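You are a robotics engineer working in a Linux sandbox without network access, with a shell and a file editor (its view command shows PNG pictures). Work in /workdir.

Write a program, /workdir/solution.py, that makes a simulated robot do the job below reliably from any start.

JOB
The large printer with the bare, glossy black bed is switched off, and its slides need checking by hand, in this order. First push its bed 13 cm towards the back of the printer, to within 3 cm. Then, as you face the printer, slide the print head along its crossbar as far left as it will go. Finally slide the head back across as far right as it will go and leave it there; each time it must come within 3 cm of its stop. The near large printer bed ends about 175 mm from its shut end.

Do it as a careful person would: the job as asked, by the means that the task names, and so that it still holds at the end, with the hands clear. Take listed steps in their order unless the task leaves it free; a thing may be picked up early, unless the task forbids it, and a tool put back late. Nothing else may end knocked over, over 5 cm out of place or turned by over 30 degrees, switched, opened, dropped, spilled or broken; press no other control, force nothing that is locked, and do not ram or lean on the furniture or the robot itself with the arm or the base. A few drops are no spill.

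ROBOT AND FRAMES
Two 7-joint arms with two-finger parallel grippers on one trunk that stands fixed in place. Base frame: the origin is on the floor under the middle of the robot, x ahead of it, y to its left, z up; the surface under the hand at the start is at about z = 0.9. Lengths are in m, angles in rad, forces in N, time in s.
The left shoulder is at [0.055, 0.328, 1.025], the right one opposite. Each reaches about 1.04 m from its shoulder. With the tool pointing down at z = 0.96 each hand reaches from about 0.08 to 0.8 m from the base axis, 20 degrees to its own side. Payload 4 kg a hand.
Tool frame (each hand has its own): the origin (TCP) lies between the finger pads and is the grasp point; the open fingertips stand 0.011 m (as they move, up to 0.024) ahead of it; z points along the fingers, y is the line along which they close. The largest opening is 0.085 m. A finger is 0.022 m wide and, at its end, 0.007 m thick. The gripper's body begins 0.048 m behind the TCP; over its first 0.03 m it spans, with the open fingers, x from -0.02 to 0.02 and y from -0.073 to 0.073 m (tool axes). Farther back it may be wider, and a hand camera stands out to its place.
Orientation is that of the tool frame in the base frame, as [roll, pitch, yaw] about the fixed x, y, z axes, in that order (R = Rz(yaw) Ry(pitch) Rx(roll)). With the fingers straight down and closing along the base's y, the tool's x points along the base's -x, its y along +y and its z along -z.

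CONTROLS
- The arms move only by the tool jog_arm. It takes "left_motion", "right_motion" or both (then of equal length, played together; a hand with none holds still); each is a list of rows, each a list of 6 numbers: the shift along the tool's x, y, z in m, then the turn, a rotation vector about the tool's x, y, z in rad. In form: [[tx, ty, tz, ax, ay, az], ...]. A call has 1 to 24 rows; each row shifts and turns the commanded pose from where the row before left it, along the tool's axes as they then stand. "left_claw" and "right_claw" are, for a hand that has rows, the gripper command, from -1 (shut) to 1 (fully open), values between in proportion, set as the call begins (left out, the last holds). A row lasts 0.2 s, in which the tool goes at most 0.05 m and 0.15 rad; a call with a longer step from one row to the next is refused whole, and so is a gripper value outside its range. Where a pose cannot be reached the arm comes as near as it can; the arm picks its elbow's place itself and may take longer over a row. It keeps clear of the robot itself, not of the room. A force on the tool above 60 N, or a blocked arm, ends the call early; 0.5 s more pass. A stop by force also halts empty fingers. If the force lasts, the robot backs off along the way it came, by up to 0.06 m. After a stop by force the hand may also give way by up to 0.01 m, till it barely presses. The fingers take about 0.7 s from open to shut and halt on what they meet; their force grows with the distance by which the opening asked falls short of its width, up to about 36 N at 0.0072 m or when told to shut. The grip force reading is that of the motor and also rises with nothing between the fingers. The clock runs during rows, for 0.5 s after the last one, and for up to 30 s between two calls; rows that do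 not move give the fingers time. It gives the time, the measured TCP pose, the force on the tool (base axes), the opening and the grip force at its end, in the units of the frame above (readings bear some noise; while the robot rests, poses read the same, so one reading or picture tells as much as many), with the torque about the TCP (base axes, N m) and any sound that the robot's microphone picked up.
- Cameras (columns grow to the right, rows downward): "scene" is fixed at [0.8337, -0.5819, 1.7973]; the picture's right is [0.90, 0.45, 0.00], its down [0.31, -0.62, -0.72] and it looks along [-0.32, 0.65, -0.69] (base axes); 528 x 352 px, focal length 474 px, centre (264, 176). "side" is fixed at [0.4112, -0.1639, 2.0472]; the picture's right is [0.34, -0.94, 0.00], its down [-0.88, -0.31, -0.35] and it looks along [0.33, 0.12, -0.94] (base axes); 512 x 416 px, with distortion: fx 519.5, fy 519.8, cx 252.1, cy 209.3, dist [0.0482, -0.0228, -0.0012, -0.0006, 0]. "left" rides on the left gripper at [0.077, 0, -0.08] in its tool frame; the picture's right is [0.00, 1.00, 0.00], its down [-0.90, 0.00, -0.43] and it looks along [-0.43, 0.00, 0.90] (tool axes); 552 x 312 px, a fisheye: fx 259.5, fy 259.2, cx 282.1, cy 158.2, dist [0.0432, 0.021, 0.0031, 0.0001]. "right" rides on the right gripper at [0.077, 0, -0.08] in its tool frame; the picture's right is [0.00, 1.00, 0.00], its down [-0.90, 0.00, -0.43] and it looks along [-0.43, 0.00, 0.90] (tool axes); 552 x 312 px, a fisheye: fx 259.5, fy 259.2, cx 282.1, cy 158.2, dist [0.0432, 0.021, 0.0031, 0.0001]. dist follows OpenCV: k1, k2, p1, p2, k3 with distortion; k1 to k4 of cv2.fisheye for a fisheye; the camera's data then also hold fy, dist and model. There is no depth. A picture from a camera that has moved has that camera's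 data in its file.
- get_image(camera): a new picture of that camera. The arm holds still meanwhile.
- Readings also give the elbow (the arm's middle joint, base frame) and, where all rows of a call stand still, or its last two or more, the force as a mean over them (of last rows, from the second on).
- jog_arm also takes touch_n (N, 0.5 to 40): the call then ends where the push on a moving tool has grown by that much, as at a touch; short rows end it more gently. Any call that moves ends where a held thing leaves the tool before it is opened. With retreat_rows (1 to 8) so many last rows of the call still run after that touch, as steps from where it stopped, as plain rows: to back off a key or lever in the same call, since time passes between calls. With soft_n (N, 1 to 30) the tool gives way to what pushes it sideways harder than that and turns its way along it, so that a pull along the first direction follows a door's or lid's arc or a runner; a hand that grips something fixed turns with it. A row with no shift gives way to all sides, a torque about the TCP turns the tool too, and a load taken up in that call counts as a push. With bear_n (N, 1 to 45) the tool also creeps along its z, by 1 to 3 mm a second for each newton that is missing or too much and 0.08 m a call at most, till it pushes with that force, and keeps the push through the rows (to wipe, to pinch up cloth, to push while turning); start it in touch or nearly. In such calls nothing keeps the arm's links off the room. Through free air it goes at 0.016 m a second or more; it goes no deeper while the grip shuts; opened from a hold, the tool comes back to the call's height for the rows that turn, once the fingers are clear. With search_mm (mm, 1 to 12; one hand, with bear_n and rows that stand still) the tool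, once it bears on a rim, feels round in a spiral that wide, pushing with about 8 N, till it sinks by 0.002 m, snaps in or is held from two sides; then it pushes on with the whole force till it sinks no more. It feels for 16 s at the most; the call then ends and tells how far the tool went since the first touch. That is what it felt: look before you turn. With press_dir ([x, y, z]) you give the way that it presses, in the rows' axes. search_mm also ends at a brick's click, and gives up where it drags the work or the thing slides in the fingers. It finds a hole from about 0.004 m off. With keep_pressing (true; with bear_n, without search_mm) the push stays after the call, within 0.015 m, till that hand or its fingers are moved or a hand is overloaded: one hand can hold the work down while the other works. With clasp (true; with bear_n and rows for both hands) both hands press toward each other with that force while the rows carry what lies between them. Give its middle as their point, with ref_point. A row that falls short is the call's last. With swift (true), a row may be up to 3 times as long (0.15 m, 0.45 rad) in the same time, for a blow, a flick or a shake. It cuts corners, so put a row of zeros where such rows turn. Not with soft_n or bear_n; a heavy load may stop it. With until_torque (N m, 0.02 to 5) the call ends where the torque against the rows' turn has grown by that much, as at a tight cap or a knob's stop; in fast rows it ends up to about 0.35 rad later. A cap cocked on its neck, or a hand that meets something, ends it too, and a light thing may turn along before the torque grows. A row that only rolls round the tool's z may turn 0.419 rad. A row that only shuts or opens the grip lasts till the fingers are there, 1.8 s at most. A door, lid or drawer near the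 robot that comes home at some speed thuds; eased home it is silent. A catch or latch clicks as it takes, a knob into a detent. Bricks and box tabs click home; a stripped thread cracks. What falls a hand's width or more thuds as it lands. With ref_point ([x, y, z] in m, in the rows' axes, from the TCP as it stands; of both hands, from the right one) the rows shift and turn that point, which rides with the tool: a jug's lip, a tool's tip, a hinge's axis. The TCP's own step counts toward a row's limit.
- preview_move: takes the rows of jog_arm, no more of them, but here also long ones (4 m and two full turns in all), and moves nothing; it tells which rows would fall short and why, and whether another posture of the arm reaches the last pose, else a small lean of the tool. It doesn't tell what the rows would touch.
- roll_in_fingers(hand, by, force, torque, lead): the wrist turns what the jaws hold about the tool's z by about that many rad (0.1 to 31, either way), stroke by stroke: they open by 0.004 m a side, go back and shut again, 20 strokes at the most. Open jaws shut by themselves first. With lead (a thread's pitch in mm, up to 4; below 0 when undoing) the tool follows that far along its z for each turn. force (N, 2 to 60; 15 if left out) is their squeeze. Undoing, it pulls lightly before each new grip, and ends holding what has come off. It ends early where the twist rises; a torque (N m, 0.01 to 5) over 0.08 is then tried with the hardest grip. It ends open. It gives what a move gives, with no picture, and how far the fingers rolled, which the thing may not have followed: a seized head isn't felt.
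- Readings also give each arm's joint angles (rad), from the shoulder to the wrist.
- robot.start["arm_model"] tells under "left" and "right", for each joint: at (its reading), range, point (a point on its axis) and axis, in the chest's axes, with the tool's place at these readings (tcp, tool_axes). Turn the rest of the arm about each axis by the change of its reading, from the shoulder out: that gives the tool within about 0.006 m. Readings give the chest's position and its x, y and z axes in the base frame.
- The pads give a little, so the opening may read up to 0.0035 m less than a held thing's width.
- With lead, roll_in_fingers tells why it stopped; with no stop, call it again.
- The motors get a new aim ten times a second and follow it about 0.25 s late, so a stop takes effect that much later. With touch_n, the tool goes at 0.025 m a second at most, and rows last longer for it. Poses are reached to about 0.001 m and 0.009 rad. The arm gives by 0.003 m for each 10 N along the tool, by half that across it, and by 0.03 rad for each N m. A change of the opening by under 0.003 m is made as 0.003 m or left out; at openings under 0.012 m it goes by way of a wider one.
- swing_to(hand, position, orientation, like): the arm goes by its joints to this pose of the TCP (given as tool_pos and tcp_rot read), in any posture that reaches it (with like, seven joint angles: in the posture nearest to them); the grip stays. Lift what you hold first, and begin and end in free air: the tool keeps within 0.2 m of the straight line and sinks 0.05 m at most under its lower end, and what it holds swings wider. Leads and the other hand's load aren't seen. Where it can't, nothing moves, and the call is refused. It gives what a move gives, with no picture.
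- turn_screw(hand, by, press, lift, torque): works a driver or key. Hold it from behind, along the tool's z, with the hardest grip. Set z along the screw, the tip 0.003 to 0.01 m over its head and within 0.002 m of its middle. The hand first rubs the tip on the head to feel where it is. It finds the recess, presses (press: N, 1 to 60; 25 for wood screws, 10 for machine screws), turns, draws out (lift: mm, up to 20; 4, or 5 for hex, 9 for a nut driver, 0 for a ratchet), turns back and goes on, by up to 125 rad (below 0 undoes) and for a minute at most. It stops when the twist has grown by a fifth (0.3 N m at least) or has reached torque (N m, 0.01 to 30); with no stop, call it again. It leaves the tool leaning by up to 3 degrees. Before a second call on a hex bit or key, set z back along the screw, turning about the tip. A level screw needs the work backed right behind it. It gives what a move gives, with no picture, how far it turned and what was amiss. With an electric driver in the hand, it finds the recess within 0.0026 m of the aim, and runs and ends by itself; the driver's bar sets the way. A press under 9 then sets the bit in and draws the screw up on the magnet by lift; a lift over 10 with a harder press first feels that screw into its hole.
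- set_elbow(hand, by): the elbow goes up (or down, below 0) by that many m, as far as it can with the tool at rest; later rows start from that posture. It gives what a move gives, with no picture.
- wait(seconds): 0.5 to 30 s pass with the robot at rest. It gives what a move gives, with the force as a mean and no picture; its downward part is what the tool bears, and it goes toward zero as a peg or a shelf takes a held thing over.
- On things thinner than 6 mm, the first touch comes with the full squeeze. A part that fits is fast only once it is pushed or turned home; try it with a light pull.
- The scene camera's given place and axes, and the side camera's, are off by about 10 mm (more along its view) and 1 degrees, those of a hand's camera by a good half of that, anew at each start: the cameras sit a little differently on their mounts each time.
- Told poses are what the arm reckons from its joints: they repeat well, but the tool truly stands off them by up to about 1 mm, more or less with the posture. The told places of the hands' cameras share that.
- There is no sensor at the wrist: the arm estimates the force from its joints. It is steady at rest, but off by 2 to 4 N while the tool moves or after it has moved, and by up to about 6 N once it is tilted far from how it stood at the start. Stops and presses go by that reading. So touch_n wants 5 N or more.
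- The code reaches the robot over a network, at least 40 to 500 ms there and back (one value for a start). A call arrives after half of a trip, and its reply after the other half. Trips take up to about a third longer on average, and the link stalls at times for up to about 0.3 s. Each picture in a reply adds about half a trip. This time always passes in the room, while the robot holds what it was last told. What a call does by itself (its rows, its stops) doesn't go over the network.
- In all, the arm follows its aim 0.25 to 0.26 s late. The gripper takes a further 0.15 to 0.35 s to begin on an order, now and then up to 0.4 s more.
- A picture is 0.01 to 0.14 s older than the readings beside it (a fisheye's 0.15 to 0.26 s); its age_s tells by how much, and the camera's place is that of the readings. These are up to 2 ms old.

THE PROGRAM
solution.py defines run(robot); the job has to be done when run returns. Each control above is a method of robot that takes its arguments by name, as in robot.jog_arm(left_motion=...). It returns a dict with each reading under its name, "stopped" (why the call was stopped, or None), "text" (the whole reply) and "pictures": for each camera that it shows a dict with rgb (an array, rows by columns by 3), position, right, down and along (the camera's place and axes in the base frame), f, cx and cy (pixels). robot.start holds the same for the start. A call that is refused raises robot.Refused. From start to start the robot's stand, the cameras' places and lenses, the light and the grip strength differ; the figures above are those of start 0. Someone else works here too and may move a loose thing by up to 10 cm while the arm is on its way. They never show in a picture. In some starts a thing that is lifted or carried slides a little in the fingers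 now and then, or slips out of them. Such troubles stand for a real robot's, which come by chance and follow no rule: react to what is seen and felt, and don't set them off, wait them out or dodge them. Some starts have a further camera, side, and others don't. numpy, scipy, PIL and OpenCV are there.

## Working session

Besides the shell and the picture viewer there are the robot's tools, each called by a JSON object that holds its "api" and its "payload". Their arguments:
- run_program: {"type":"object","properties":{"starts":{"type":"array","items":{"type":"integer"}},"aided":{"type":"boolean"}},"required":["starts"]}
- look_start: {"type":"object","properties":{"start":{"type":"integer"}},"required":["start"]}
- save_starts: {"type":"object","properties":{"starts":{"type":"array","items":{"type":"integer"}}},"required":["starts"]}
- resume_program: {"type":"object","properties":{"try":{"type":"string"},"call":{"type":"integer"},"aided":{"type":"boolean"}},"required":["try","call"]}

Start 0 reads:
clock: 0.0
left_tool_pos: [0.3739, 0.335, 1.1298]
left_tcp_rot: [3.14, 0.002, 3.141]
left_wrist_force: [0.0, 0.0, 0.0]
left_ft_torque: [0.0, 0.0, 0.0]
left_finger_gap: 0.0852
left_grasp_force: 0.1
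left_joint angles: [-1.89, -0.344, -1.367, 1.567, -0.337, 1.639, -2.63]
left_elbow: [0.0959, 0.1861, 1.4191]
right_tool_pos: [0.3732, -0.335, 1.1291]
right_tcp_rot: [-3.14, 0.0, 3.141]
right_wrist_force: [0.0, 0.0, 0.0]
right_ft_torque: [0.0, 0.0, 0.0]
right_finger_gap: 0.0852
right_grasp_force: 0.0
right_joint angles: [1.41, -0.127, 1.295, 1.623, 0.124, 1.555, 3.023]
right_elbow: [0.0619, -0.3791, 1.4431]
chest position: [-0.0002, -0.0002, 1.0249]
chest axes: [[1.0, 0.0, 0.0], [0.0, 1.0, 0.0], [0.0, 0.0, 1.0]]
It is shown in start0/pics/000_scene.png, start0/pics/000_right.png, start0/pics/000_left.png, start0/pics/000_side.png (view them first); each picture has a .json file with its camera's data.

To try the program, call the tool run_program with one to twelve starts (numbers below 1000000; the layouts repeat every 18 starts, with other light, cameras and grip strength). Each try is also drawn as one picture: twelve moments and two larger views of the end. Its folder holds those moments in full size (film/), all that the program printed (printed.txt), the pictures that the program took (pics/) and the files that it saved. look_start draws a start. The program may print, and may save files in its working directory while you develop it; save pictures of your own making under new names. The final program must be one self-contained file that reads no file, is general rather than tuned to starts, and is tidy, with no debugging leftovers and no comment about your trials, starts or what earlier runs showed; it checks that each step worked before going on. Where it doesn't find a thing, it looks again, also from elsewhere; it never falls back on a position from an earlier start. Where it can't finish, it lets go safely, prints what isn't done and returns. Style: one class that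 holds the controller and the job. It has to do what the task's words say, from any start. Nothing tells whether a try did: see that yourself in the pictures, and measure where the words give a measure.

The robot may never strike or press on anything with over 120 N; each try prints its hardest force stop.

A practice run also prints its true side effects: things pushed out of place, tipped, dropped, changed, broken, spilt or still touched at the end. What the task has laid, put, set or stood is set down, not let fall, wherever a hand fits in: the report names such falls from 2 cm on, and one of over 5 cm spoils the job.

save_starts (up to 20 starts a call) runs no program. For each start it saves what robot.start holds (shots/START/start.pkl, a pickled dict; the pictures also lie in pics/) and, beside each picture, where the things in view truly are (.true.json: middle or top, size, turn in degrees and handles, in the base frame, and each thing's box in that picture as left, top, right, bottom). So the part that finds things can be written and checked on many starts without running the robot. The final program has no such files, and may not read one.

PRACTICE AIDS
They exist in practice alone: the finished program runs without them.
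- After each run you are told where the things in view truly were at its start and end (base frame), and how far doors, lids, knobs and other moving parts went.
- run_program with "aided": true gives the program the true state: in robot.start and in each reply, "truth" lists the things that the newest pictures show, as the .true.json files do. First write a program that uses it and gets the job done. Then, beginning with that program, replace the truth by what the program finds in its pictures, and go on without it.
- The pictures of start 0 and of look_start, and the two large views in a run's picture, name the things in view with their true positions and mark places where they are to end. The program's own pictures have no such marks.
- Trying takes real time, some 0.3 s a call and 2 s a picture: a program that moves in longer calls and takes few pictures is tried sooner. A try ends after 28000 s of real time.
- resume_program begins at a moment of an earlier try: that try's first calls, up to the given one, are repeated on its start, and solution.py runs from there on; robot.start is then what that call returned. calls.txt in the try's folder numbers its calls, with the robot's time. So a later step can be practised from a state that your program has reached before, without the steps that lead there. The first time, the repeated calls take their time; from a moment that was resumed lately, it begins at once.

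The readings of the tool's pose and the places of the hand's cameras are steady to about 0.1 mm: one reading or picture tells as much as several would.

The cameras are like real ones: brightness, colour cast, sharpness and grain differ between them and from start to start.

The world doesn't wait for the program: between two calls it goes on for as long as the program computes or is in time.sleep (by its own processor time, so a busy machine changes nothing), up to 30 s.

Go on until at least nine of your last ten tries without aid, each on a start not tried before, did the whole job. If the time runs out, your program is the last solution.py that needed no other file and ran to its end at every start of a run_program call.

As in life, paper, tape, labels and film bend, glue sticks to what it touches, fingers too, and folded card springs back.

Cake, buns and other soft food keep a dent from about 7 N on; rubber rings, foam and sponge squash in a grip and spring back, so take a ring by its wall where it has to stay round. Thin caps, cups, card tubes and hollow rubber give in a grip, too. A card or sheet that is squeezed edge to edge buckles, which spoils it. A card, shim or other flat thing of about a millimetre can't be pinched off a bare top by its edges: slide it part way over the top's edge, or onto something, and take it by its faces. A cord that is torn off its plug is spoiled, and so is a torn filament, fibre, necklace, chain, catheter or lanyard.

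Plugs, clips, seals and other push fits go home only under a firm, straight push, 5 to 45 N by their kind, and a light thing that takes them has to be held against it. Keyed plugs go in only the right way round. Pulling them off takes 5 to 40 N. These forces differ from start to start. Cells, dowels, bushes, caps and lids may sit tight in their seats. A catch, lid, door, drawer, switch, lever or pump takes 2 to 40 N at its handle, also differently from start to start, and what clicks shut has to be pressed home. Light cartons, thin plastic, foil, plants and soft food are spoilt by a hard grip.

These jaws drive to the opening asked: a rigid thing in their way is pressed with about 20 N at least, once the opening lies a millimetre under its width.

```bash
cd /workdir; ls -laR . | head -50; cat start0/pics/*.json
```

```text
.:
total 16
drwxr-xr-x  4 agent agent 4096 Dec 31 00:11 .
drwxr-xr-x 22 root  root  4096 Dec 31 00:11 ..
drwxr-xr-x  2 agent agent 4096 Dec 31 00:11 pics
drwxr-xr-x  3 agent agent 4096 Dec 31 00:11 start0

./pics:
total 8
drwxr-xr-x 2 agent agent 4096 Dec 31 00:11 .
drwxr-xr-x 4 agent agent 4096 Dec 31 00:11 ..

./start0:
total 12
drwxr-xr-x 3 agent agent 4096 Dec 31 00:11 .
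drwxr-xr-x 4 agent agent 4096 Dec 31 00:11 ..
drwxr-xr-x 2 agent agent 4096 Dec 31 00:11 pics

./start0/pics:
total 1080
drwxr-xr-x 2 agent agent   4096 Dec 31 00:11 .
drwxr-xr-x 3 agent agent   4096 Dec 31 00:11 ..
-rw-r--r-- 1 agent agent    269 Jan  1  1970 000_left.json
-rw-r--r-- 1 agent agent 212670 Jan  1  1970 000_left.png
-rw-r--r-- 1 agent agent    271 Jan  1  1970 000_right.json
-rw-r--r-- 1 agent agent 240046 Jan  1  1970 000_right.png
-rw-r--r-- 1 agent agent    198 Jan  1  1970 000_scene.json
-rw-r--r-- 1 agent agent 291528 Jan  1  1970 000_scene.png
-rw-r--r-- 1 agent agent    278 Jan  1  1970 000_side.json
-rw-r--r-- 1 agent agent 328996 Jan  1  1970 000_side.png
{"position": [0.2963, 0.3356, 1.2099], "right": [0.0013, 1.0, 0.0015], "down": [0.9014, -0.0018, 0.4328], "along": [0.4328, 0.0008, -0.9014], "f": 259.5, "cx": 282.1, "cy": 158.2, "fy": 259.2, "dist": [0.0432, 0.021, 0.0031, 0.0001], "model": "fisheye", "age_s": 0.177}{"position": [0.2969, -0.3346, 1.2086], "right": [0.0001, 1.0, -0.0019], "down": [0.9028, 0.0007, 0.4301], "along": [0.4301, -0.0018, -0.9028], "f": 259.5, "cx": 282.1, "cy": 158.2, "fy": 259.2, "dist": [0.0432, 0.021, 0.0031, 0.0001], "model": "fisheye", "age_s": 0.174}{"position": [0.8337, -0.5819, 1.7973], "right": [0.8951, 0.4458, 0.0], "down": [0.3079, -0.6182, -0.7232], "along": [-0.3224, 0.6474, -0.6906], "f": 474.2, "cx": 264.0, "cy": 176.0, "age_s": 0.038}{"position": [0.4112, -0.1639, 2.0472], "right": [0.3359, -0.9419, 0.0], "down": [-0.8819, -0.3145, -0.3512], "along": [0.3308, 0.118, -0.9363], "f": 519.5, "cx": 252.1, "cy": 209.3, "fy": 519.8, "dist": [0.0482, -0.0228, -0.0012, -0.0006, 0], "model": "radial", "age_s": 0.042}
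```

View /workdir/start0/pics/000_scene.png

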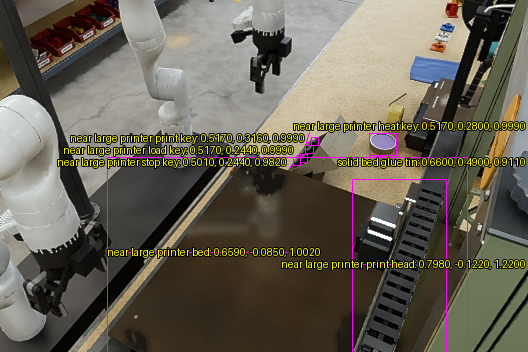

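View /workdir/start0/pics/000_side.png

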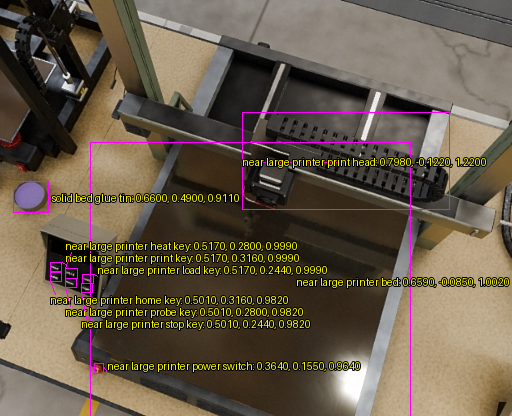

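View /workdir/start0/pics/000_left.png

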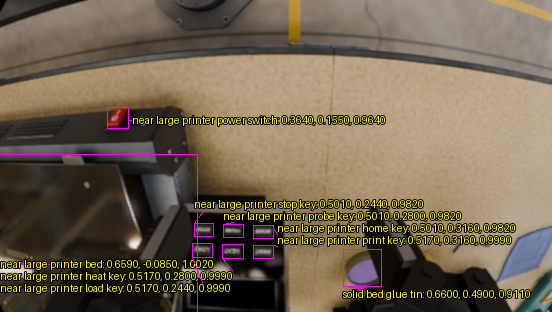

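View /workdir/start0/pics/000_right.png

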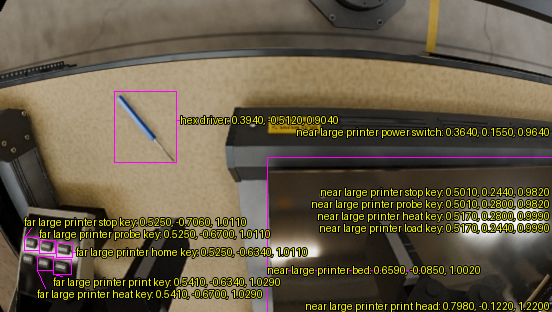

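{"api": "save_starts", "payload": {"starts": [0,1,2,3,4,5,6,7,8,9,10,11,12,13,14,15,16,17]}}

```text
shots/0: start.pkl, pics/000_scene.true.json, pics/000_right.true.json, pics/000_left.true.json, pics/000_side.true.json
shots/1: start.pkl, pics/000_scene.true.json, pics/000_right.true.json, pics/000_left.true.json, pics/000_side.true.json
shots/2: start.pkl, pics/000_scene.true.json, pics/000_right.true.json, pics/000_left.true.json, pics/000_side.true.json
shots/3: start.pkl, pics/000_scene.true.json, pics/000_right.true.json, pics/000_left.true.json, pics/000_side.true.json
shots/4: start.pkl, pics/000_scene.true.json, pics/000_right.true.json, pics/000_left.true.json, pics/000_side.true.json
shots/5: start.pkl, pics/000_scene.true.json, pics/000_right.true.json, pics/000_left.true.json, pics/000_side.true.json
shots/6: start.pkl, pics/000_scene.true.json, pics/000_right.true.json, pics/000_left.true.json, pics/000_side.true.json
shots/7: start.pkl, pics/000_scene.true.json, pics/000_right.true.json, pics/000_left.true.json, pics/000_side.true.json
shots/8: start.pkl, pics/000_scene.true.json, pics/000_right.true.json, pics/000_left.true.json, pics/000_side.true.json
shots/9: start.pkl, pics/000_scene.true.json, pics/000_right.true.json, pics/000_left.true.json, pics/000_side.true.json
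shots/10: start.pkl, pics/000_scene.true.json, pics/000_right.true.json, pics/000_left.true.json, pics/000_side.true.json
shots/11: start.pkl, pics/000_scene.true.json, pics/000_right.true.json, pics/000_left.true.json, pics/000_side.true.json
shots/12: start.pkl, pics/000_scene.true.json, pics/000_right.true.json, pics/000_left.true.json, pics/000_side.true.json
shots/13: start.pkl, pics/000_scene.true.json, pics/000_right.true.json, pics/000_left.true.json, pics/000_side.true.json
shots/14: start.pkl, pics/000_scene.true.json, pics/000_right.true.json, pics/000_left.true.json, pics/000_side.true.json
shots/15: start.pkl, pics/000_scene.true.json, pics/000_right.true.json, pics/000_left.true.json, pics/000_side.true.json
shots/16: start.pkl, pics/000_scene.true.json, pics/000_right.true.json, pics/000_left.true.json, pics/000_side.true.json
shots/17: start.pkl, pics/000_scene.true.json, pics/000_right.true.json, pics/000_left.true.json, pics/000_side.true.json
```

```bash
cd /workdir; ls; ls -R shots | head -40; python3 -V; nproc; free -g; pip list 2>/dev/null
```

```text
pics
shots
start0
shots:
0
1
10
11
12
13
14
15
16
17
2
3
4
5
6
7
8
9

shots/0:
pics
start.pkl

shots/0/pics:
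000_left.json
000_left.png
000_left.true.json
000_right.json
000_right.png
000_right.true.json
000_scene.json
000_scene.png
000_scene.true.json
000_side.json
000_side.png
000_side.true.json

shots/1:
pics
Python 3.13.15
2
               total        used        free      shared  buff/cache   available
Mem:               3           0           3           0           0           3
Swap:              0           0           0
```

```bash
cd /workdir; cat shots/0/pics/000_side.true.json; echo; cat shots/0/pics/000_right.true.json; echo; python3 -c "
import pickle
d=pickle.load(open('shots/0/start.pkl','rb'))
for k,v in d.items():
    if k=='pictures':
        for c,p in v.items(): print(c,{a:(b.shape if hasattr(b,'shape') and a=='rgb' else b) for a,b in p.items()})
    else: print(k,repr(v))
"; python3 -c "import cv2,scipy,numpy;print(cv2.__version__,scipy.__version__,numpy.__version__)"; python3 -c "import matplotlib" ; python3 -c "import torch"; python3 -c "import sklearn"; which gcc g++
```

```text
{"time_s": 0.0, "things": [{"name": "near large printer bed", "centre": [0.659, -0.085, 1.002], "moves": "slides", "axis": [1.0, 0.0, 0.0], "now": -0.105, "shut_open": [-0.15, 0.2], "box": [90, 142, 410, 422]}, {"name": "near large printer print head", "centre": [0.798, -0.122, 1.22], "moves": "slides", "axis": [0.0, -1.0, 0.0], "now": -0.02, "shut_open": [-0.22, 0.1], "box": [242, 112, 449, 209]}, {"name": "near large printer print key", "centre": [0.517, 0.316, 0.999], "handles": [[0.515, 0.316, 1.001]], "moves": "slides", "axis": [0.73, 0.0, -0.68], "now": -0.0, "shut_open": [0.0, 0.003], "box": [50, 262, 61, 271]}, {"name": "near large printer home key", "centre": [0.501, 0.316, 0.982], "handles": [[0.499, 0.316, 0.984]], "moves": "slides", "axis": [0.73, 0.0, -0.68], "now":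 -0.0, "shut_open": [0.0, 0.003], "box": [50, 272, 61, 281]}, {"name": "near large printer heat key", "centre": [0.517, 0.28, 0.999], "handles": [[0.515, 0.28, 1.001]], "moves": "slides", "axis": [0.73, 0.0, -0.68], "now": -0.0, "shut_open": [0.0, 0.003], "box": [65, 268, 77, 278]}, {"name": "near large printer probe key", "centre": [0.501, 0.28, 0.982], "handles": [[0.499, 0.28, 0.984]], "moves": "slides", "axis": [0.73, 0.0, -0.68], "now": -0.0, "shut_open": [0.0, 0.003], "box": [65, 278, 76, 287]}, {"name": "near large printer load key", "centre": [0.517, 0.244, 0.999], "handles": [[0.515, 0.244, 1.001]], "moves": "slides", "axis": [0.73, 0.0, -0.68], "now": -0.0, "shut_open": [0.0, 0.003], "box": [82, 274, 93, 283]}, {"name": "near large printer stop key", "centre": [0.501, 0.244, 0.982], "handles": [[0.499, 0.244, 0.984]], "moves": "slides", "axis": [0.73, 0.0, -0.68], "now": -0.0, "shut_open": [0.0, 0.003], "box": [81, 283, 92, 292]}, {"name": "near large printer power switch", "centre": [0.364, 0.155, 0.964], "handles": [[0.357, 0.155, 0.956]], "moves": "turns", "axis": [0.0, -1.0, 0.0], "pivot": [0.367, 0.155, 0.962], "now": -7.0, "shut_open": [-7.0, 7.0], "box": [94, 363, 103, 373]}, {"name": "hex driver", "centre": [0.394, -0.512, 0.904], "size": [0.115, 0.008, 0.008], "yaw": -145.0, "tilt": 0, "foot_top_z": [0.9, 0.908]}, {"name": "far large printer home key", "centre": [0.525, -0.634, 1.011], "handles": [[0.522, -0.634, 1.013]], "moves": "slides", "axis": [0.73, 0.0, -0.68], "now": -0.0, "shut_open": [0.0, 0.003]}, {"name": "far large printer print key", "centre": [0.541, -0.634, 1.029], "handles": [[0.539, -0.634, 1.031]], "moves": "slides", "axis": [0.73, 0.0, -0.68], "now": -0.0, "shut_open": [0.0, 0.003]}, {"name": "far large printer probe key", "centre":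 [0.525, -0.67, 1.011], "handles": [[0.522, -0.67, 1.013]], "moves": "slides", "axis": [0.73, 0.0, -0.68], "now": -0.0, "shut_open": [0.0, 0.003]}, {"name": "far large printer heat key", "centre": [0.541, -0.67, 1.029], "handles": [[0.539, -0.67, 1.031]], "moves": "slides", "axis": [0.73, 0.0, -0.68], "now": -0.0, "shut_open": [0.0, 0.003]}, {"name": "solid bed glue tin", "centre": [0.66, 0.49, 0.911], "size": [0.072, 0.072, 0.022], "yaw": -90.0, "tilt": 0, "foot_top_z": [0.9, 0.922], "box": [13, 181, 48, 212]}, {"name": "far large printer stop key", "centre": [0.525, -0.706, 1.011], "handles": [[0.522, -0.706, 1.013]], "moves": "slides", "axis": [0.73, 0.0, -0.68], "now": -0.0, "shut_open": [0.0, 0.003]}]}
{"time_s": 0.0, "things": [{"name": "near large printer bed", "centre": [0.659, -0.085, 1.002], "moves": "slides", "axis": [1.0, 0.0, 0.0], "now": -0.105, "shut_open": [-0.15, 0.2], "box": [267, 157, 605, 379]}, {"name": "near large printer print head", "centre": [0.798, -0.122, 1.22], "moves": "slides", "axis": [0.0, -1.0, 0.0], "now": -0.02, "shut_open": [-0.22, 0.1], "box": [405, 382, 488, 467]}, {"name": "near large printer print key", "centre": [0.517, 0.316, 0.999], "handles": [[0.515, 0.316, 1.001]], "moves": "slides", "axis": [0.73, 0.0, -0.68], "now": -0.0, "shut_open": [0.0, 0.003]}, {"name": "near large printer home key", "centre": [0.501, 0.316, 0.982], "handles": [[0.499, 0.316, 0.984]], "moves": "slides", "axis": [0.73, 0.0, -0.68], "now": -0.0, "shut_open": [0.0, 0.003]}, {"name": "near large printer heat key", "centre": [0.517, 0.28, 0.999], "handles": [[0.515, 0.28, 1.001]], "moves": "slides", "axis": [0.73, 0.0, -0.68], "now": -0.0, "shut_open": [0.0, 0.003], "box": [596, 212, 603, 221]}, {"name": "near large printer probe key", "centre": [0.501, 0.28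, 0.982], "handles": [[0.499, 0.28, 0.984]], "moves": "slides", "axis": [0.73, 0.0, -0.68], "now": -0.0, "shut_open": [0.0, 0.003], "box": [593, 199, 603, 209]}, {"name": "near large printer load key", "centre": [0.517, 0.244, 0.999], "handles": [[0.515, 0.244, 1.001]], "moves": "slides", "axis": [0.73, 0.0, -0.68], "now": -0.0, "shut_open": [0.0, 0.003], "box": [588, 212, 598, 223]}, {"name": "near large printer stop key", "centre": [0.501, 0.244, 0.982], "handles": [[0.499, 0.244, 0.984]], "moves": "slides", "axis": [0.73, 0.0, -0.68], "now": -0.0, "shut_open": [0.0, 0.003], "box": [589, 202, 595, 209]}, {"name": "near large printer power switch", "centre": [0.364, 0.155, 0.964], "handles": [[0.357, 0.155, 0.956]], "moves": "turns", "axis": [0.0, -1.0, 0.0], "pivot": [0.367, 0.155, 0.962], "now": -7.0, "shut_open": [-7.0, 7.0], "box": [582, 124, 598, 139]}, {"name": "hex driver", "centre": [0.394, -0.512, 0.904], "size": [0.115, 0.008, 0.008], "yaw": -145.0, "tilt": 0, "foot_top_z": [0.9, 0.908], "box": [114, 91, 176, 162]}, {"name": "far large printer home key", "centre": [0.525, -0.634, 1.011], "handles": [[0.522, -0.634, 1.013]], "moves": "slides", "axis": [0.73, 0.0, -0.68], "now": -0.0, "shut_open": [0.0, 0.003], "box": [56, 243, 72, 257]}, {"name": "far large printer print key", "centre": [0.541, -0.634, 1.029], "handles": [[0.539, -0.634, 1.031]], "moves": "slides", "axis": [0.73, 0.0, -0.68], "now": -0.0, "shut_open": [0.0, 0.003], "box": [53, 259, 71, 274]}, {"name": "far large printer probe key", "centre": [0.525, -0.67, 1.011], "handles": [[0.522, -0.67, 1.013]], "moves": "slides", "axis": [0.73, 0.0, -0.68], "now": -0.0, "shut_open": [0.0, 0.003], "box": [39, 240, 55, 253]}, {"name": "far large printer heat key", "centre": [0.541, -0.67, 1.029], "handles":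 [[0.539, -0.67, 1.031]], "moves": "slides", "axis": [0.73, 0.0, -0.68], "now": -0.0, "shut_open": [0.0, 0.003], "box": [37, 256, 53, 270]}, {"name": "solid bed glue tin", "centre": [0.66, 0.49, 0.911], "size": [0.072, 0.072, 0.022], "yaw": -90.0, "tilt": 0, "foot_top_z": [0.9, 0.922]}, {"name": "far large printer stop key", "centre": [0.525, -0.706, 1.011], "handles": [[0.522, -0.706, 1.013]], "moves": "slides", "axis": [0.73, 0.0, -0.68], "now": -0.0, "shut_open": [0.0, 0.003], "box": [24, 237, 39, 250]}]}
stopped None
text 'clock: 0.0\nleft_tool_pos: [0.3739, 0.335, 1.1298]\nleft_tcp_rot: [3.14, 0.002, 3.141]\nleft_wrist_force: [0.0, 0.0, 0.0]\nleft_ft_torque: [0.0, 0.0, 0.0]\nleft_finger_gap: 0.0852\nleft_grasp_force: 0.1\nleft_joint angles: [-1.89, -0.344, -1.367, 1.567, -0.337, 1.639, -2.63]\nleft_elbow: [0.0959, 0.1861, 1.4191]\nright_tool_pos: [0.3732, -0.335, 1.1291]\nright_tcp_rot: [-3.14, 0.0, 3.141]\nright_wrist_force: [0.0, 0.0, 0.0]\nright_ft_torque: [0.0, 0.0, 0.0]\nright_finger_gap: 0.0852\nright_grasp_force: 0.0\nright_joint angles: [1.41, -0.127, 1.295, 1.623, 0.124, 1.555, 3.023]\nright_elbow: [0.0619, -0.3791, 1.4431]\nchest position: [-0.0002, -0.0002, 1.0249]\nchest axes: [[1.0, 0.0, 0.0], [0.0, 1.0, 0.0], [0.0, 0.0, 1.0]]'
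clock 0.0
left_tool_pos [0.3739, 0.335, 1.1298]
left_tcp_rot [3.14, 0.002, 3.141]
left_wrist_force [0.0, 0.0, 0.0]
left_ft_torque [0.0, 0.0, 0.0]
left_finger_gap 0.0852
left_grasp_force 0.1
left_joint angles [-1.89, -0.344, -1.367, 1.567, -0.337, 1.639, -2.63]
left_elbow [0.0959, 0.1861, 1.4191]
right_tool_pos [0.3732, -0.335, 1.1291]
right_tcp_rot [-3.14, 0.0, 3.141]
right_wrist_force [0.0, 0.0, 0.0]
right_ft_torque [0.0, 0.0, 0.0]
right_finger_gap 0.0852
right_grasp_force 0.0
right_joint angles [1.41, -0.127, 1.295, 1.623, 0.124, 1.555, 3.023]
right_elbow [0.0619, -0.3791, 1.4431]
chest position [-0.0002, -0.0002, 1.0249]
chest axes [[1.0, 0.0, 0.0], [0.0, 1.0, 0.0], [0.0, 0.0, 1.0]]
scene {'position': array([ 0.8337, -0.5819,  1.7973]), 'right': array([0.8951, 0.4458, 0.    ]), 'down': array([ 0.3079, -0.6182, -0.7232]), 'along': array([-0.3224,  0.6474, -0.6906]), 'f': 474.2, 'cx': 264.0, 'cy': 176.0, 'age_s': 0.038, 'rgb': (352, 528, 3)}
right {'position': array([ 0.2969, -0.3346,  1.2086]), 'right': array([ 1.0e-04,  1.0e+00, -1.9e-03]), 'down': array([9.028e-01, 7.000e-04, 4.301e-01]), 'along': array([ 0.4301, -0.0018, -0.9028]), 'f': 259.5, 'cx': 282.1, 'cy': 158.2, 'fy': 259.2, 'dist': array([0.0432, 0.021 , 0.0031, 0.0001]), 'model': 'fisheye', 'age_s': 0.174, 'rgb': (312, 552, 3)}
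left {'position': array([0.2963, 0.3356, 1.2099]), 'right': array([0.0013, 1.    , 0.0015]), 'down': array([ 0.9014, -0.0018,  0.4328]), 'along': array([ 4.328e-01,  8.000e-04, -9.014e-01]), 'f': 259.5, 'cx': 282.1, 'cy': 158.2, 'fy': 259.2, 'dist': array([0.0432, 0.021 , 0.0031, 0.0001]), 'model': 'fisheye', 'age_s': 0.177, 'rgb': (312, 552, 3)}
side {'position': array([ 0.4112, -0.1639,  2.0472]), 'right': array([ 0.3359, -0.9419,  0.    ]), 'down': array([-0.8819, -0.3145, -0.3512]), 'along': array([ 0.3308,  0.118 , -0.9363]), 'f': 519.5, 'cx': 252.1, 'cy': 209.3, 'fy': 519.8, 'dist': array([ 0.0482, -0.0228, -0.0012, -0.0006,  0.    ]), 'model': 'radial', 'age_s': 0.042, 'rgb': (416, 512, 3)}
arm_model {'left': {'at': [-1.89019, -0.344, -1.36589, 1.56765, -0.33685, 1.63956, -2.62951], 'range': [[-3.05433, 3.05433], [-2.19911, 2.19911], [-3.05433, 3.05433], [0.03491, 2.53073], [-3.05433, 3.05433], [-2.04204, 2.04204], [-3.05433, 3.05433]], 'point': [[0.06, 0.33, -0.1284], [0.0549, 0.3283, 0.0], [0.0711, 0.259, 0.1981], [0.0965, 0.1864, 0.394], [0.2808, 0.2831, 0.4068], [0.373, 0.3346, 0.4144], [0.3735, 0.3348, 0.2469]], 'axis': [[0.0, 0.0, -1.0], [-0.9494, -0.314, 0.0], [0.1059, -0.3201, 0.9414], [-0.4827, 0.8112, 0.3301], [0.8697, 0.4884, 0.0715], [-0.4897, 0.8719, 0.0006], [0.0022, 0.0019, -1.0]], 'slides': [False, False, False, False, False, False, False], 'tcp': [0.3738, 0.3351, 0.1049], 'tool_axes': [[-1.0, 0.0004, -0.0022], [0.0004, 1.0, 0.0019], [0.0022, 0.0019, -1.0]]}, 'right': {'at': [1.40988, -0.12811, 1.29469, 1.62263, 0.12462, 1.55509, 3.02291], 'range': [[-3.05433, 3.05433], [-2.19911, 2.19911], [-3.05433, 3.05433], [0.03491, 2.53073], [-3.05433, 3.05433], [-2.04204, 2.04204], [-3.05433, 3.05433]], 'point': [[0.06, -0.33, -0.1284], [0.0653, -0.3309, 0.0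], [0.0673, -0.3584, 0.2087], [0.0622, -0.3787, 0.4181], [0.2684, -0.3476, 0.4154], [0.3736, -0.3348, 0.4137], [0.3734, -0.3349, 0.2462]], 'axis': [[0.0, 0.0, 1.0], [-0.9871, 0.1603, 0.0], [0.0205, 0.1261, -0.9918], [-0.1161, 0.9856, 0.1229], [-0.9928, -0.119, 0.0166], [-0.119, 0.9929, -0.0013], [0.0007, 0.0014, 1.0]], 'slides': [False, False, False, False, False, False, False], 'tcp': [0.3733, -0.3351, 0.1042], 'tool_axes': [[-1.0, -0.0007, 0.0007], [-0.0007, 1.0, -0.0014], [-0.0007, -0.0014, -1.0]]}}
4.12.0 1.16.1 2.3.5Traceback (most recent call last):
  File "<string>", line 1, in <module>
    import matplotlib
ModuleNotFoundError: No module named 'matplotlib'
Traceback (most recent call last):
  File "<string>", line 1, in <module>
    import torch
ModuleNotFoundError: No module named 'torch'
Traceback (most recent call last):
  File "<string>", line 1, in <module>
    import sklearn
ModuleNotFoundError: No module named 'sklearn'
which: no gcc in (/usr/local/sbin:/usr/local/bin:/usr/sbin:/usr/bin:/sbin:/bin)
which: no g++ in (/usr/local/sbin:/usr/local/bin:/usr/sbin:/usr/bin:/sbin:/bin)
```

```bash
cd /workdir; cat > tab.py <<'E'
import json,pickle,sys,glob,numpy as np
for s in sorted(int(x.split('/')[1]) for x in glob.glob('shots/*')):
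    d=pickle.load(open(f'shots/{s}/start.pkl','rb'))
    th={}
    for f in glob.glob(f'shots/{s}/pics/*.true.json'):
        for t in json.load(open(f))['things']: th[t['name']]=t
    print(s,list(d['pictures']),d['left_tool_pos'],d['right_tool_pos'],d['chest position'])
    for n,t in th.items():
        if 'key' in n and 'stop' not in n: continue
        print('    ',n,t['centre'],t.get('axis',''),t.get('now',''),t.get('shut_open',''))
E
python3 tab.py
```

```text
0 ['scene', 'right', 'left', 'side'] [0.3739, 0.335, 1.1298] [0.3732, -0.335, 1.1291] [-0.0002, -0.0002, 1.0249]
     near large printer bed [0.659, -0.085, 1.002] [1.0, 0.0, 0.0] -0.105 [-0.15, 0.2]
     near large printer print head [0.798, -0.122, 1.22] [0.0, -1.0, 0.0] -0.02 [-0.22, 0.1]
     near large printer stop key [0.501, 0.244, 0.982] [0.73, 0.0, -0.68] -0.0 [0.0, 0.003]
     near large printer power switch [0.364, 0.155, 0.964] [0.0, -1.0, 0.0] -7.0 [-7.0, 7.0]
     hex driver [0.394, -0.512, 0.904]   
     solid bed glue tin [0.66, 0.49, 0.911]   
     far large printer stop key [0.525, -0.706, 1.011] [0.73, 0.0, -0.68] -0.0 [0.0, 0.003]
1 ['scene', 'right', 'left', 'side'] [0.3742, 0.3347, 1.1299] [0.3738, -0.3357, 1.129] [0.0001, 0.0001, 1.0248]
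     near large printer bed [0.659, -0.035, 1.002] [1.0, 0.0, 0.0] -0.105 [-0.15, 0.2]
     near large printer print head [0.798, -0.072, 1.22] [0.0, -1.0, 0.0] -0.02 [-0.22, 0.1]
     near large printer stop key [0.501, 0.294, 0.982] [0.73, 0.0, -0.68] -0.0 [0.0, 0.003]
     near large printer power switch [0.364, 0.205, 0.964] [0.0, -1.0, 0.0] -7.0 [-7.0, 7.0]
     hex driver [0.394, -0.462, 0.904]   
     far large printer stop key [0.525, -0.656, 1.011] [0.73, 0.0, -0.68] -0.0 [0.0, 0.003]
2 ['scene', 'right', 'left', 'side'] [0.3739, 0.3358, 1.1296] [0.3732, -0.3357, 1.1287] [0.0, 0.0001, 1.0247]
     near large printer bed [0.659, 0.015, 1.002] [1.0, 0.0, 0.0] -0.105 [-0.15, 0.2]
     near large printer print head [0.798, -0.022, 1.22] [0.0, -1.0, 0.0] -0.02 [-0.22, 0.1]
     near large printer power switch [0.364, 0.255, 0.964] [0.0, -1.0, 0.0] -7.0 [-7.0, 7.0]
     near large printer stop key [0.501, 0.344, 0.982] [0.73, 0.0, -0.68] -0.0 [0.0, 0.003]
     hex driver [0.394, -0.412, 0.904]   
     far large printer stop key [0.525, -0.606, 1.011] [0.73, 0.0, -0.68] -0.0 [0.0, 0.003]
3 ['scene', 'right', 'left', 'side'] [0.3746, 0.3346, 1.1299] [0.3734, -0.3354, 1.1293] [0.0002, -0.0001, 1.0249]
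     near large printer bed [0.659, -0.085, 1.002] [1.0, 0.0, 0.0] -0.105 [-0.15, 0.2]
     near large printer print head [0.798, -0.122, 1.22] [0.0, -1.0, 0.0] -0.02 [-0.22, 0.1]
     near large printer stop key [0.501, 0.244, 0.982] [0.73, 0.0, -0.68] -0.0 [0.0, 0.003]
     near large printer power switch [0.364, 0.155, 0.964] [0.0, -1.0, 0.0] -7.0 [-7.0, 7.0]
     hex driver [0.394, -0.512, 0.904]   
     solid bed glue tin [0.66, 0.49, 0.911]   
     far large printer stop key [0.525, -0.706, 1.011] [0.73, 0.0, -0.68] -0.0 [0.0, 0.003]
4 ['scene', 'right', 'left', 'side'] [0.3736, 0.3349, 1.1293] [0.3732, -0.3358, 1.1293] [0.0, -0.0001, 1.025]
     near large printer bed [0.659, -0.035, 1.002] [1.0, 0.0, 0.0] -0.105 [-0.15, 0.2]
     near large printer print head [0.798, -0.072, 1.22] [0.0, -1.0, 0.0] -0.02 [-0.22, 0.1]
     near large printer stop key [0.501, 0.294, 0.982] [0.73, 0.0, -0.68] -0.0 [0.0, 0.003]
     near large printer power switch [0.364, 0.205, 0.964] [0.0, -1.0, 0.0] -7.0 [-7.0, 7.0]
     hex driver [0.394, -0.462, 0.904]   
     far large printer stop key [0.525, -0.656, 1.011] [0.73, 0.0, -0.68] -0.0 [0.0, 0.003]
     solid bed glue tin [0.66, 0.54, 0.911]   
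5 ['scene', 'right', 'left', 'side'] [0.3736, 0.3352, 1.1292] [0.3735, -0.335, 1.129] [-0.0, -0.0001, 1.0248]
     near large printer bed [0.659, 0.015, 1.002] [1.0, 0.0, 0.0] -0.105 [-0.15, 0.2]
     near large printer print head [0.798, -0.022, 1.22] [0.0, -1.0, 0.0] -0.02 [-0.22, 0.1]
     near large printer power switch [0.364, 0.255, 0.964] [0.0, -1.0, 0.0] -7.0 [-7.0, 7.0]
     near large printer stop key [0.501, 0.344, 0.982] [0.73, 0.0, -0.68] -0.0 [0.0, 0.003]
     hex driver [0.394, -0.412, 0.904]   
     far large printer stop key [0.525, -0.606, 1.011] [0.73, 0.0, -0.68] -0.0 [0.0, 0.003]
6 ['scene', 'right', 'left', 'side'] [0.3735, 0.3356, 1.1289] [0.3736, -0.3349, 1.1292] [-0.0001, 0.0002, 1.0248]
     near large printer bed [0.659, -0.085, 1.002] [1.0, 0.0, 0.0] -0.105 [-0.15, 0.2]
     near large printer print head [0.798, -0.122, 1.22] [0.0, -1.0, 0.0] -0.02 [-0.22, 0.1]
     near large printer stop key [0.501, 0.244, 0.982] [0.73, 0.0, -0.68] -0.0 [0.0, 0.003]
     near large printer power switch [0.364, 0.155, 0.964] [0.0, -1.0, 0.0] -7.0 [-7.0, 7.0]
     hex driver [0.394, -0.512, 0.904]   
     solid bed glue tin [0.66, 0.49, 0.911]   
     far large printer stop key [0.525, -0.706, 1.011] [0.73, 0.0, -0.68] -0.0 [0.0, 0.003]
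7 ['scene', 'right', 'left', 'side'] [0.3732, 0.3347, 1.129] [0.3736, -0.3353, 1.1292] [-0.0002, 0.0, 1.0248]
     near large printer bed [0.659, -0.035, 1.002] [1.0, 0.0, 0.0] -0.105 [-0.15, 0.2]
     near large printer print head [0.798, -0.072, 1.22] [0.0, -1.0, 0.0] -0.02 [-0.22, 0.1]
     near large printer stop key [0.501, 0.294, 0.982] [0.73, 0.0, -0.68] -0.0 [0.0, 0.003]
     near large printer power switch [0.364, 0.205, 0.964] [0.0, -1.0, 0.0] -7.0 [-7.0, 7.0]
     hex driver [0.394, -0.462, 0.904]   
     far large printer stop key [0.525, -0.656, 1.011] [0.73, 0.0, -0.68] -0.0 [0.0, 0.003]
8 ['scene', 'right', 'left', 'side'] [0.3736, 0.3354, 1.1294] [0.3738, -0.3353, 1.1294] [0.0, 0.0001, 1.0248]
     near large printer bed [0.659, 0.015, 1.002] [1.0, 0.0, 0.0] -0.105 [-0.15, 0.2]
     near large printer print head [0.798, -0.022, 1.22] [0.0, -1.0, 0.0] -0.02 [-0.22, 0.1]
     near large printer power switch [0.364, 0.255, 0.964] [0.0, -1.0, 0.0] -7.0 [-7.0, 7.0]
     near large printer stop key [0.501, 0.344, 0.982] [0.73, 0.0, -0.68] -0.0 [0.0, 0.003]
     hex driver [0.394, -0.412, 0.904]   
     far large printer stop key [0.525, -0.606, 1.011] [0.73, 0.0, -0.68] -0.0 [0.0, 0.003]
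9 ['scene', 'right', 'left', 'side'] [0.3736, 0.3348, 1.1294] [0.3736, -0.3349, 1.1292] [0.0002, 0.0001, 1.0248]
     near large printer bed [0.659, -0.085, 1.002] [1.0, 0.0, 0.0] -0.105 [-0.15, 0.2]
     near large printer print head [0.798, -0.122, 1.22] [0.0, -1.0, 0.0] -0.02 [-0.22, 0.1]
     near large printer stop key [0.501, 0.244, 0.982] [0.73, 0.0, -0.68] -0.0 [0.0, 0.003]
     near large printer power switch [0.364, 0.155, 0.964] [0.0, -1.0, 0.0] -7.0 [-7.0, 7.0]
     hex driver [0.394, -0.512, 0.904]   
     solid bed glue tin [0.66, 0.49, 0.911]   
     far large printer stop key [0.525, -0.706, 1.011] [0.73, 0.0, -0.68] -0.0 [0.0, 0.003]
10 ['scene', 'right', 'left', 'side'] [0.3735, 0.3355, 1.1293] [0.374, -0.3355, 1.1293] [-0.0, 0.0, 1.0249]
     near large printer bed [0.659, -0.035, 1.002] [1.0, 0.0, 0.0] -0.105 [-0.15, 0.2]
     near large printer print head [0.798, -0.072, 1.22] [0.0, -1.0, 0.0] -0.02 [-0.22, 0.1]
     near large printer stop key [0.501, 0.294, 0.982] [0.73, 0.0, -0.68] -0.0 [0.0, 0.003]
     near large printer power switch [0.364, 0.205, 0.964] [0.0, -1.0, 0.0] -7.0 [-7.0, 7.0]
     hex driver [0.394, -0.462, 0.904]   
     far large printer stop key [0.525, -0.656, 1.011] [0.73, 0.0, -0.68] -0.0 [0.0, 0.003]
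11 ['scene', 'right', 'left', 'side'] [0.3735, 0.3353, 1.1299] [0.3734, -0.336, 1.1291] [-0.0, 0.0, 1.0248]
     near large printer bed [0.659, 0.015, 1.002] [1.0, 0.0, 0.0] -0.105 [-0.15, 0.2]
     near large printer print head [0.798, -0.022, 1.22] [0.0, -1.0, 0.0] -0.02 [-0.22, 0.1]
     near large printer power switch [0.364, 0.255, 0.964] [0.0, -1.0, 0.0] -7.0 [-7.0, 7.0]
     near large printer stop key [0.501, 0.344, 0.982] [0.73, 0.0, -0.68] -0.0 [0.0, 0.003]
     hex driver [0.394, -0.412, 0.904]   
     far large printer stop key [0.525, -0.606, 1.011] [0.73, 0.0, -0.68] -0.0 [0.0, 0.003]
12 ['scene', 'right', 'left', 'side'] [0.3733, 0.3354, 1.1295] [0.3736, -0.3352, 1.1292] [0.0001, -0.0001, 1.0248]
     near large printer bed [0.659, -0.085, 1.002] [1.0, 0.0, 0.0] -0.105 [-0.15, 0.2]
     near large printer print head [0.798, -0.122, 1.22] [0.0, -1.0, 0.0] -0.02 [-0.22, 0.1]
     near large printer stop key [0.501, 0.244, 0.982] [0.73, 0.0, -0.68] -0.0 [0.0, 0.003]
     near large printer power switch [0.364, 0.155, 0.964] [0.0, -1.0, 0.0] -7.0 [-7.0, 7.0]
     hex driver [0.394, -0.512, 0.904]   
     solid bed glue tin [0.66, 0.49, 0.911]   
     far large printer stop key [0.525, -0.706, 1.011] [0.73, 0.0, -0.68] -0.0 [0.0, 0.003]
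13 ['scene', 'right', 'left', 'side'] [0.374, 0.3353, 1.1293] [0.3733, -0.3353, 1.1289] [-0.0001, -0.0001, 1.0248]
     near large printer bed [0.659, -0.035, 1.002] [1.0, 0.0, 0.0] -0.105 [-0.15, 0.2]
     near large printer print head [0.798, -0.072, 1.22] [0.0, -1.0, 0.0] -0.02 [-0.22, 0.1]
     near large printer stop key [0.501, 0.294, 0.982] [0.73, 0.0, -0.68] -0.0 [0.0, 0.003]
     near large printer power switch [0.364, 0.205, 0.964] [0.0, -1.0, 0.0] -7.0 [-7.0, 7.0]
     hex driver [0.394, -0.462, 0.904]   
     far large printer stop key [0.525, -0.656, 1.011] [0.73, 0.0, -0.68] -0.0 [0.0, 0.003]
14 ['scene', 'right', 'left', 'side'] [0.3744, 0.335, 1.1292] [0.3735, -0.3353, 1.1291] [-0.0, -0.0, 1.0248]
     near large printer bed [0.659, 0.015, 1.002] [1.0, 0.0, 0.0] -0.105 [-0.15, 0.2]
     near large printer print head [0.798, -0.022, 1.22] [0.0, -1.0, 0.0] -0.02 [-0.22, 0.1]
     near large printer power switch [0.364, 0.255, 0.964] [0.0, -1.0, 0.0] -7.0 [-7.0, 7.0]
     near large printer stop key [0.501, 0.344, 0.982] [0.73, 0.0, -0.68] -0.0 [0.0, 0.003]
     hex driver [0.394, -0.412, 0.904]   
     far large printer stop key [0.525, -0.606, 1.011] [0.73, 0.0, -0.68] -0.0 [0.0, 0.003]
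15 ['scene', 'right', 'left', 'side'] [0.3744, 0.3354, 1.1297] [0.373, -0.3361, 1.1289] [0.0, 0.0, 1.0249]
     near large printer bed [0.659, -0.085, 1.002] [1.0, 0.0, 0.0] -0.105 [-0.15, 0.2]
     near large printer print head [0.798, -0.122, 1.22] [0.0, -1.0, 0.0] -0.02 [-0.22, 0.1]
     near large printer stop key [0.501, 0.244, 0.982] [0.73, 0.0, -0.68] -0.0 [0.0, 0.003]
     near large printer power switch [0.364, 0.155, 0.964] [0.0, -1.0, 0.0] -7.0 [-7.0, 7.0]
     hex driver [0.394, -0.512, 0.904]   
     solid bed glue tin [0.66, 0.49, 0.911]   
     far large printer stop key [0.525, -0.706, 1.011] [0.73, 0.0, -0.68] -0.0 [0.0, 0.003]
16 ['scene', 'right', 'left', 'side'] [0.3734, 0.3359, 1.13] [0.3741, -0.3359, 1.1293] [-0.0001, 0.0, 1.025]
     near large printer bed [0.659, -0.035, 1.002] [1.0, 0.0, 0.0] -0.105 [-0.15, 0.2]
     near large printer print head [0.798, -0.072, 1.22] [0.0, -1.0, 0.0] -0.02 [-0.22, 0.1]
     near large printer stop key [0.501, 0.294, 0.982] [0.73, 0.0, -0.68] -0.0 [0.0, 0.003]
     near large printer power switch [0.364, 0.205, 0.964] [0.0, -1.0, 0.0] -7.0 [-7.0, 7.0]
     hex driver [0.394, -0.462, 0.904]   
     far large printer stop key [0.525, -0.656, 1.011] [0.73, 0.0, -0.68] -0.0 [0.0, 0.003]
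17 ['scene', 'right', 'left', 'side'] [0.3736, 0.3356, 1.1293] [0.3741, -0.3352, 1.1291] [0.0001, 0.0, 1.0249]
     near large printer bed [0.659, 0.015, 1.002] [1.0, 0.0, 0.0] -0.105 [-0.15, 0.2]
     near large printer print head [0.798, -0.022, 1.22] [0.0, -1.0, 0.0] -0.02 [-0.22, 0.1]
     near large printer power switch [0.364, 0.255, 0.964] [0.0, -1.0, 0.0] -7.0 [-7.0, 7.0]
     near large printer stop key [0.501, 0.344, 0.982] [0.73, 0.0, -0.68] -0.0 [0.0, 0.003]
     hex driver [0.394, -0.412, 0.904]   
     far large printer stop key [0.525, -0.606, 1.011] [0.73, 0.0, -0.68] -0.0 [0.0, 0.003]
```

```bash
cd /workdir; cat > mont.py <<'E'
import sys,cv2,numpy as np
def mont(files,out,cols=2,scale=1.0):
    ims=[cv2.imread(f) for f in files]
    ims=[cv2.resize(i,None,fx=scale,fy=scale,interpolation=cv2.INTER_CUBIC) for i in ims]
    h=max(i.shape[0] for i in ims); w=max(i.shape[1] for i in ims)
    rows=(len(ims)+cols-1)//cols
    M=np.zeros((rows*h,cols*w,3),np.uint8)
    for k,i in enumerate(ims):
        M[k//cols*h:k//cols*h+i.shape[0],k%cols*w:k%cols*w+i.shape[1]]=i
    cv2.imwrite(out,M)
if __name__=='__main__':
    mont(sys.argv[4:],sys.argv[1],int(sys.argv[2]),float(sys.argv[3]))
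E
mkdir -p v; python3 mont.py v/a.png 2 1.7 shots/0/pics/000_{scene,side,left,right}.png;  python3 mont.py v/b.png 3 1.1 shots/{1,2,3,4,5,6,7,8,9}/pics/000_scene.png; python3 mont.py v/c.png 3 1.1 shots/{1,2,3,4,5,6,7,8,9}/pics/000_side.png
```

```text
(no output)
```

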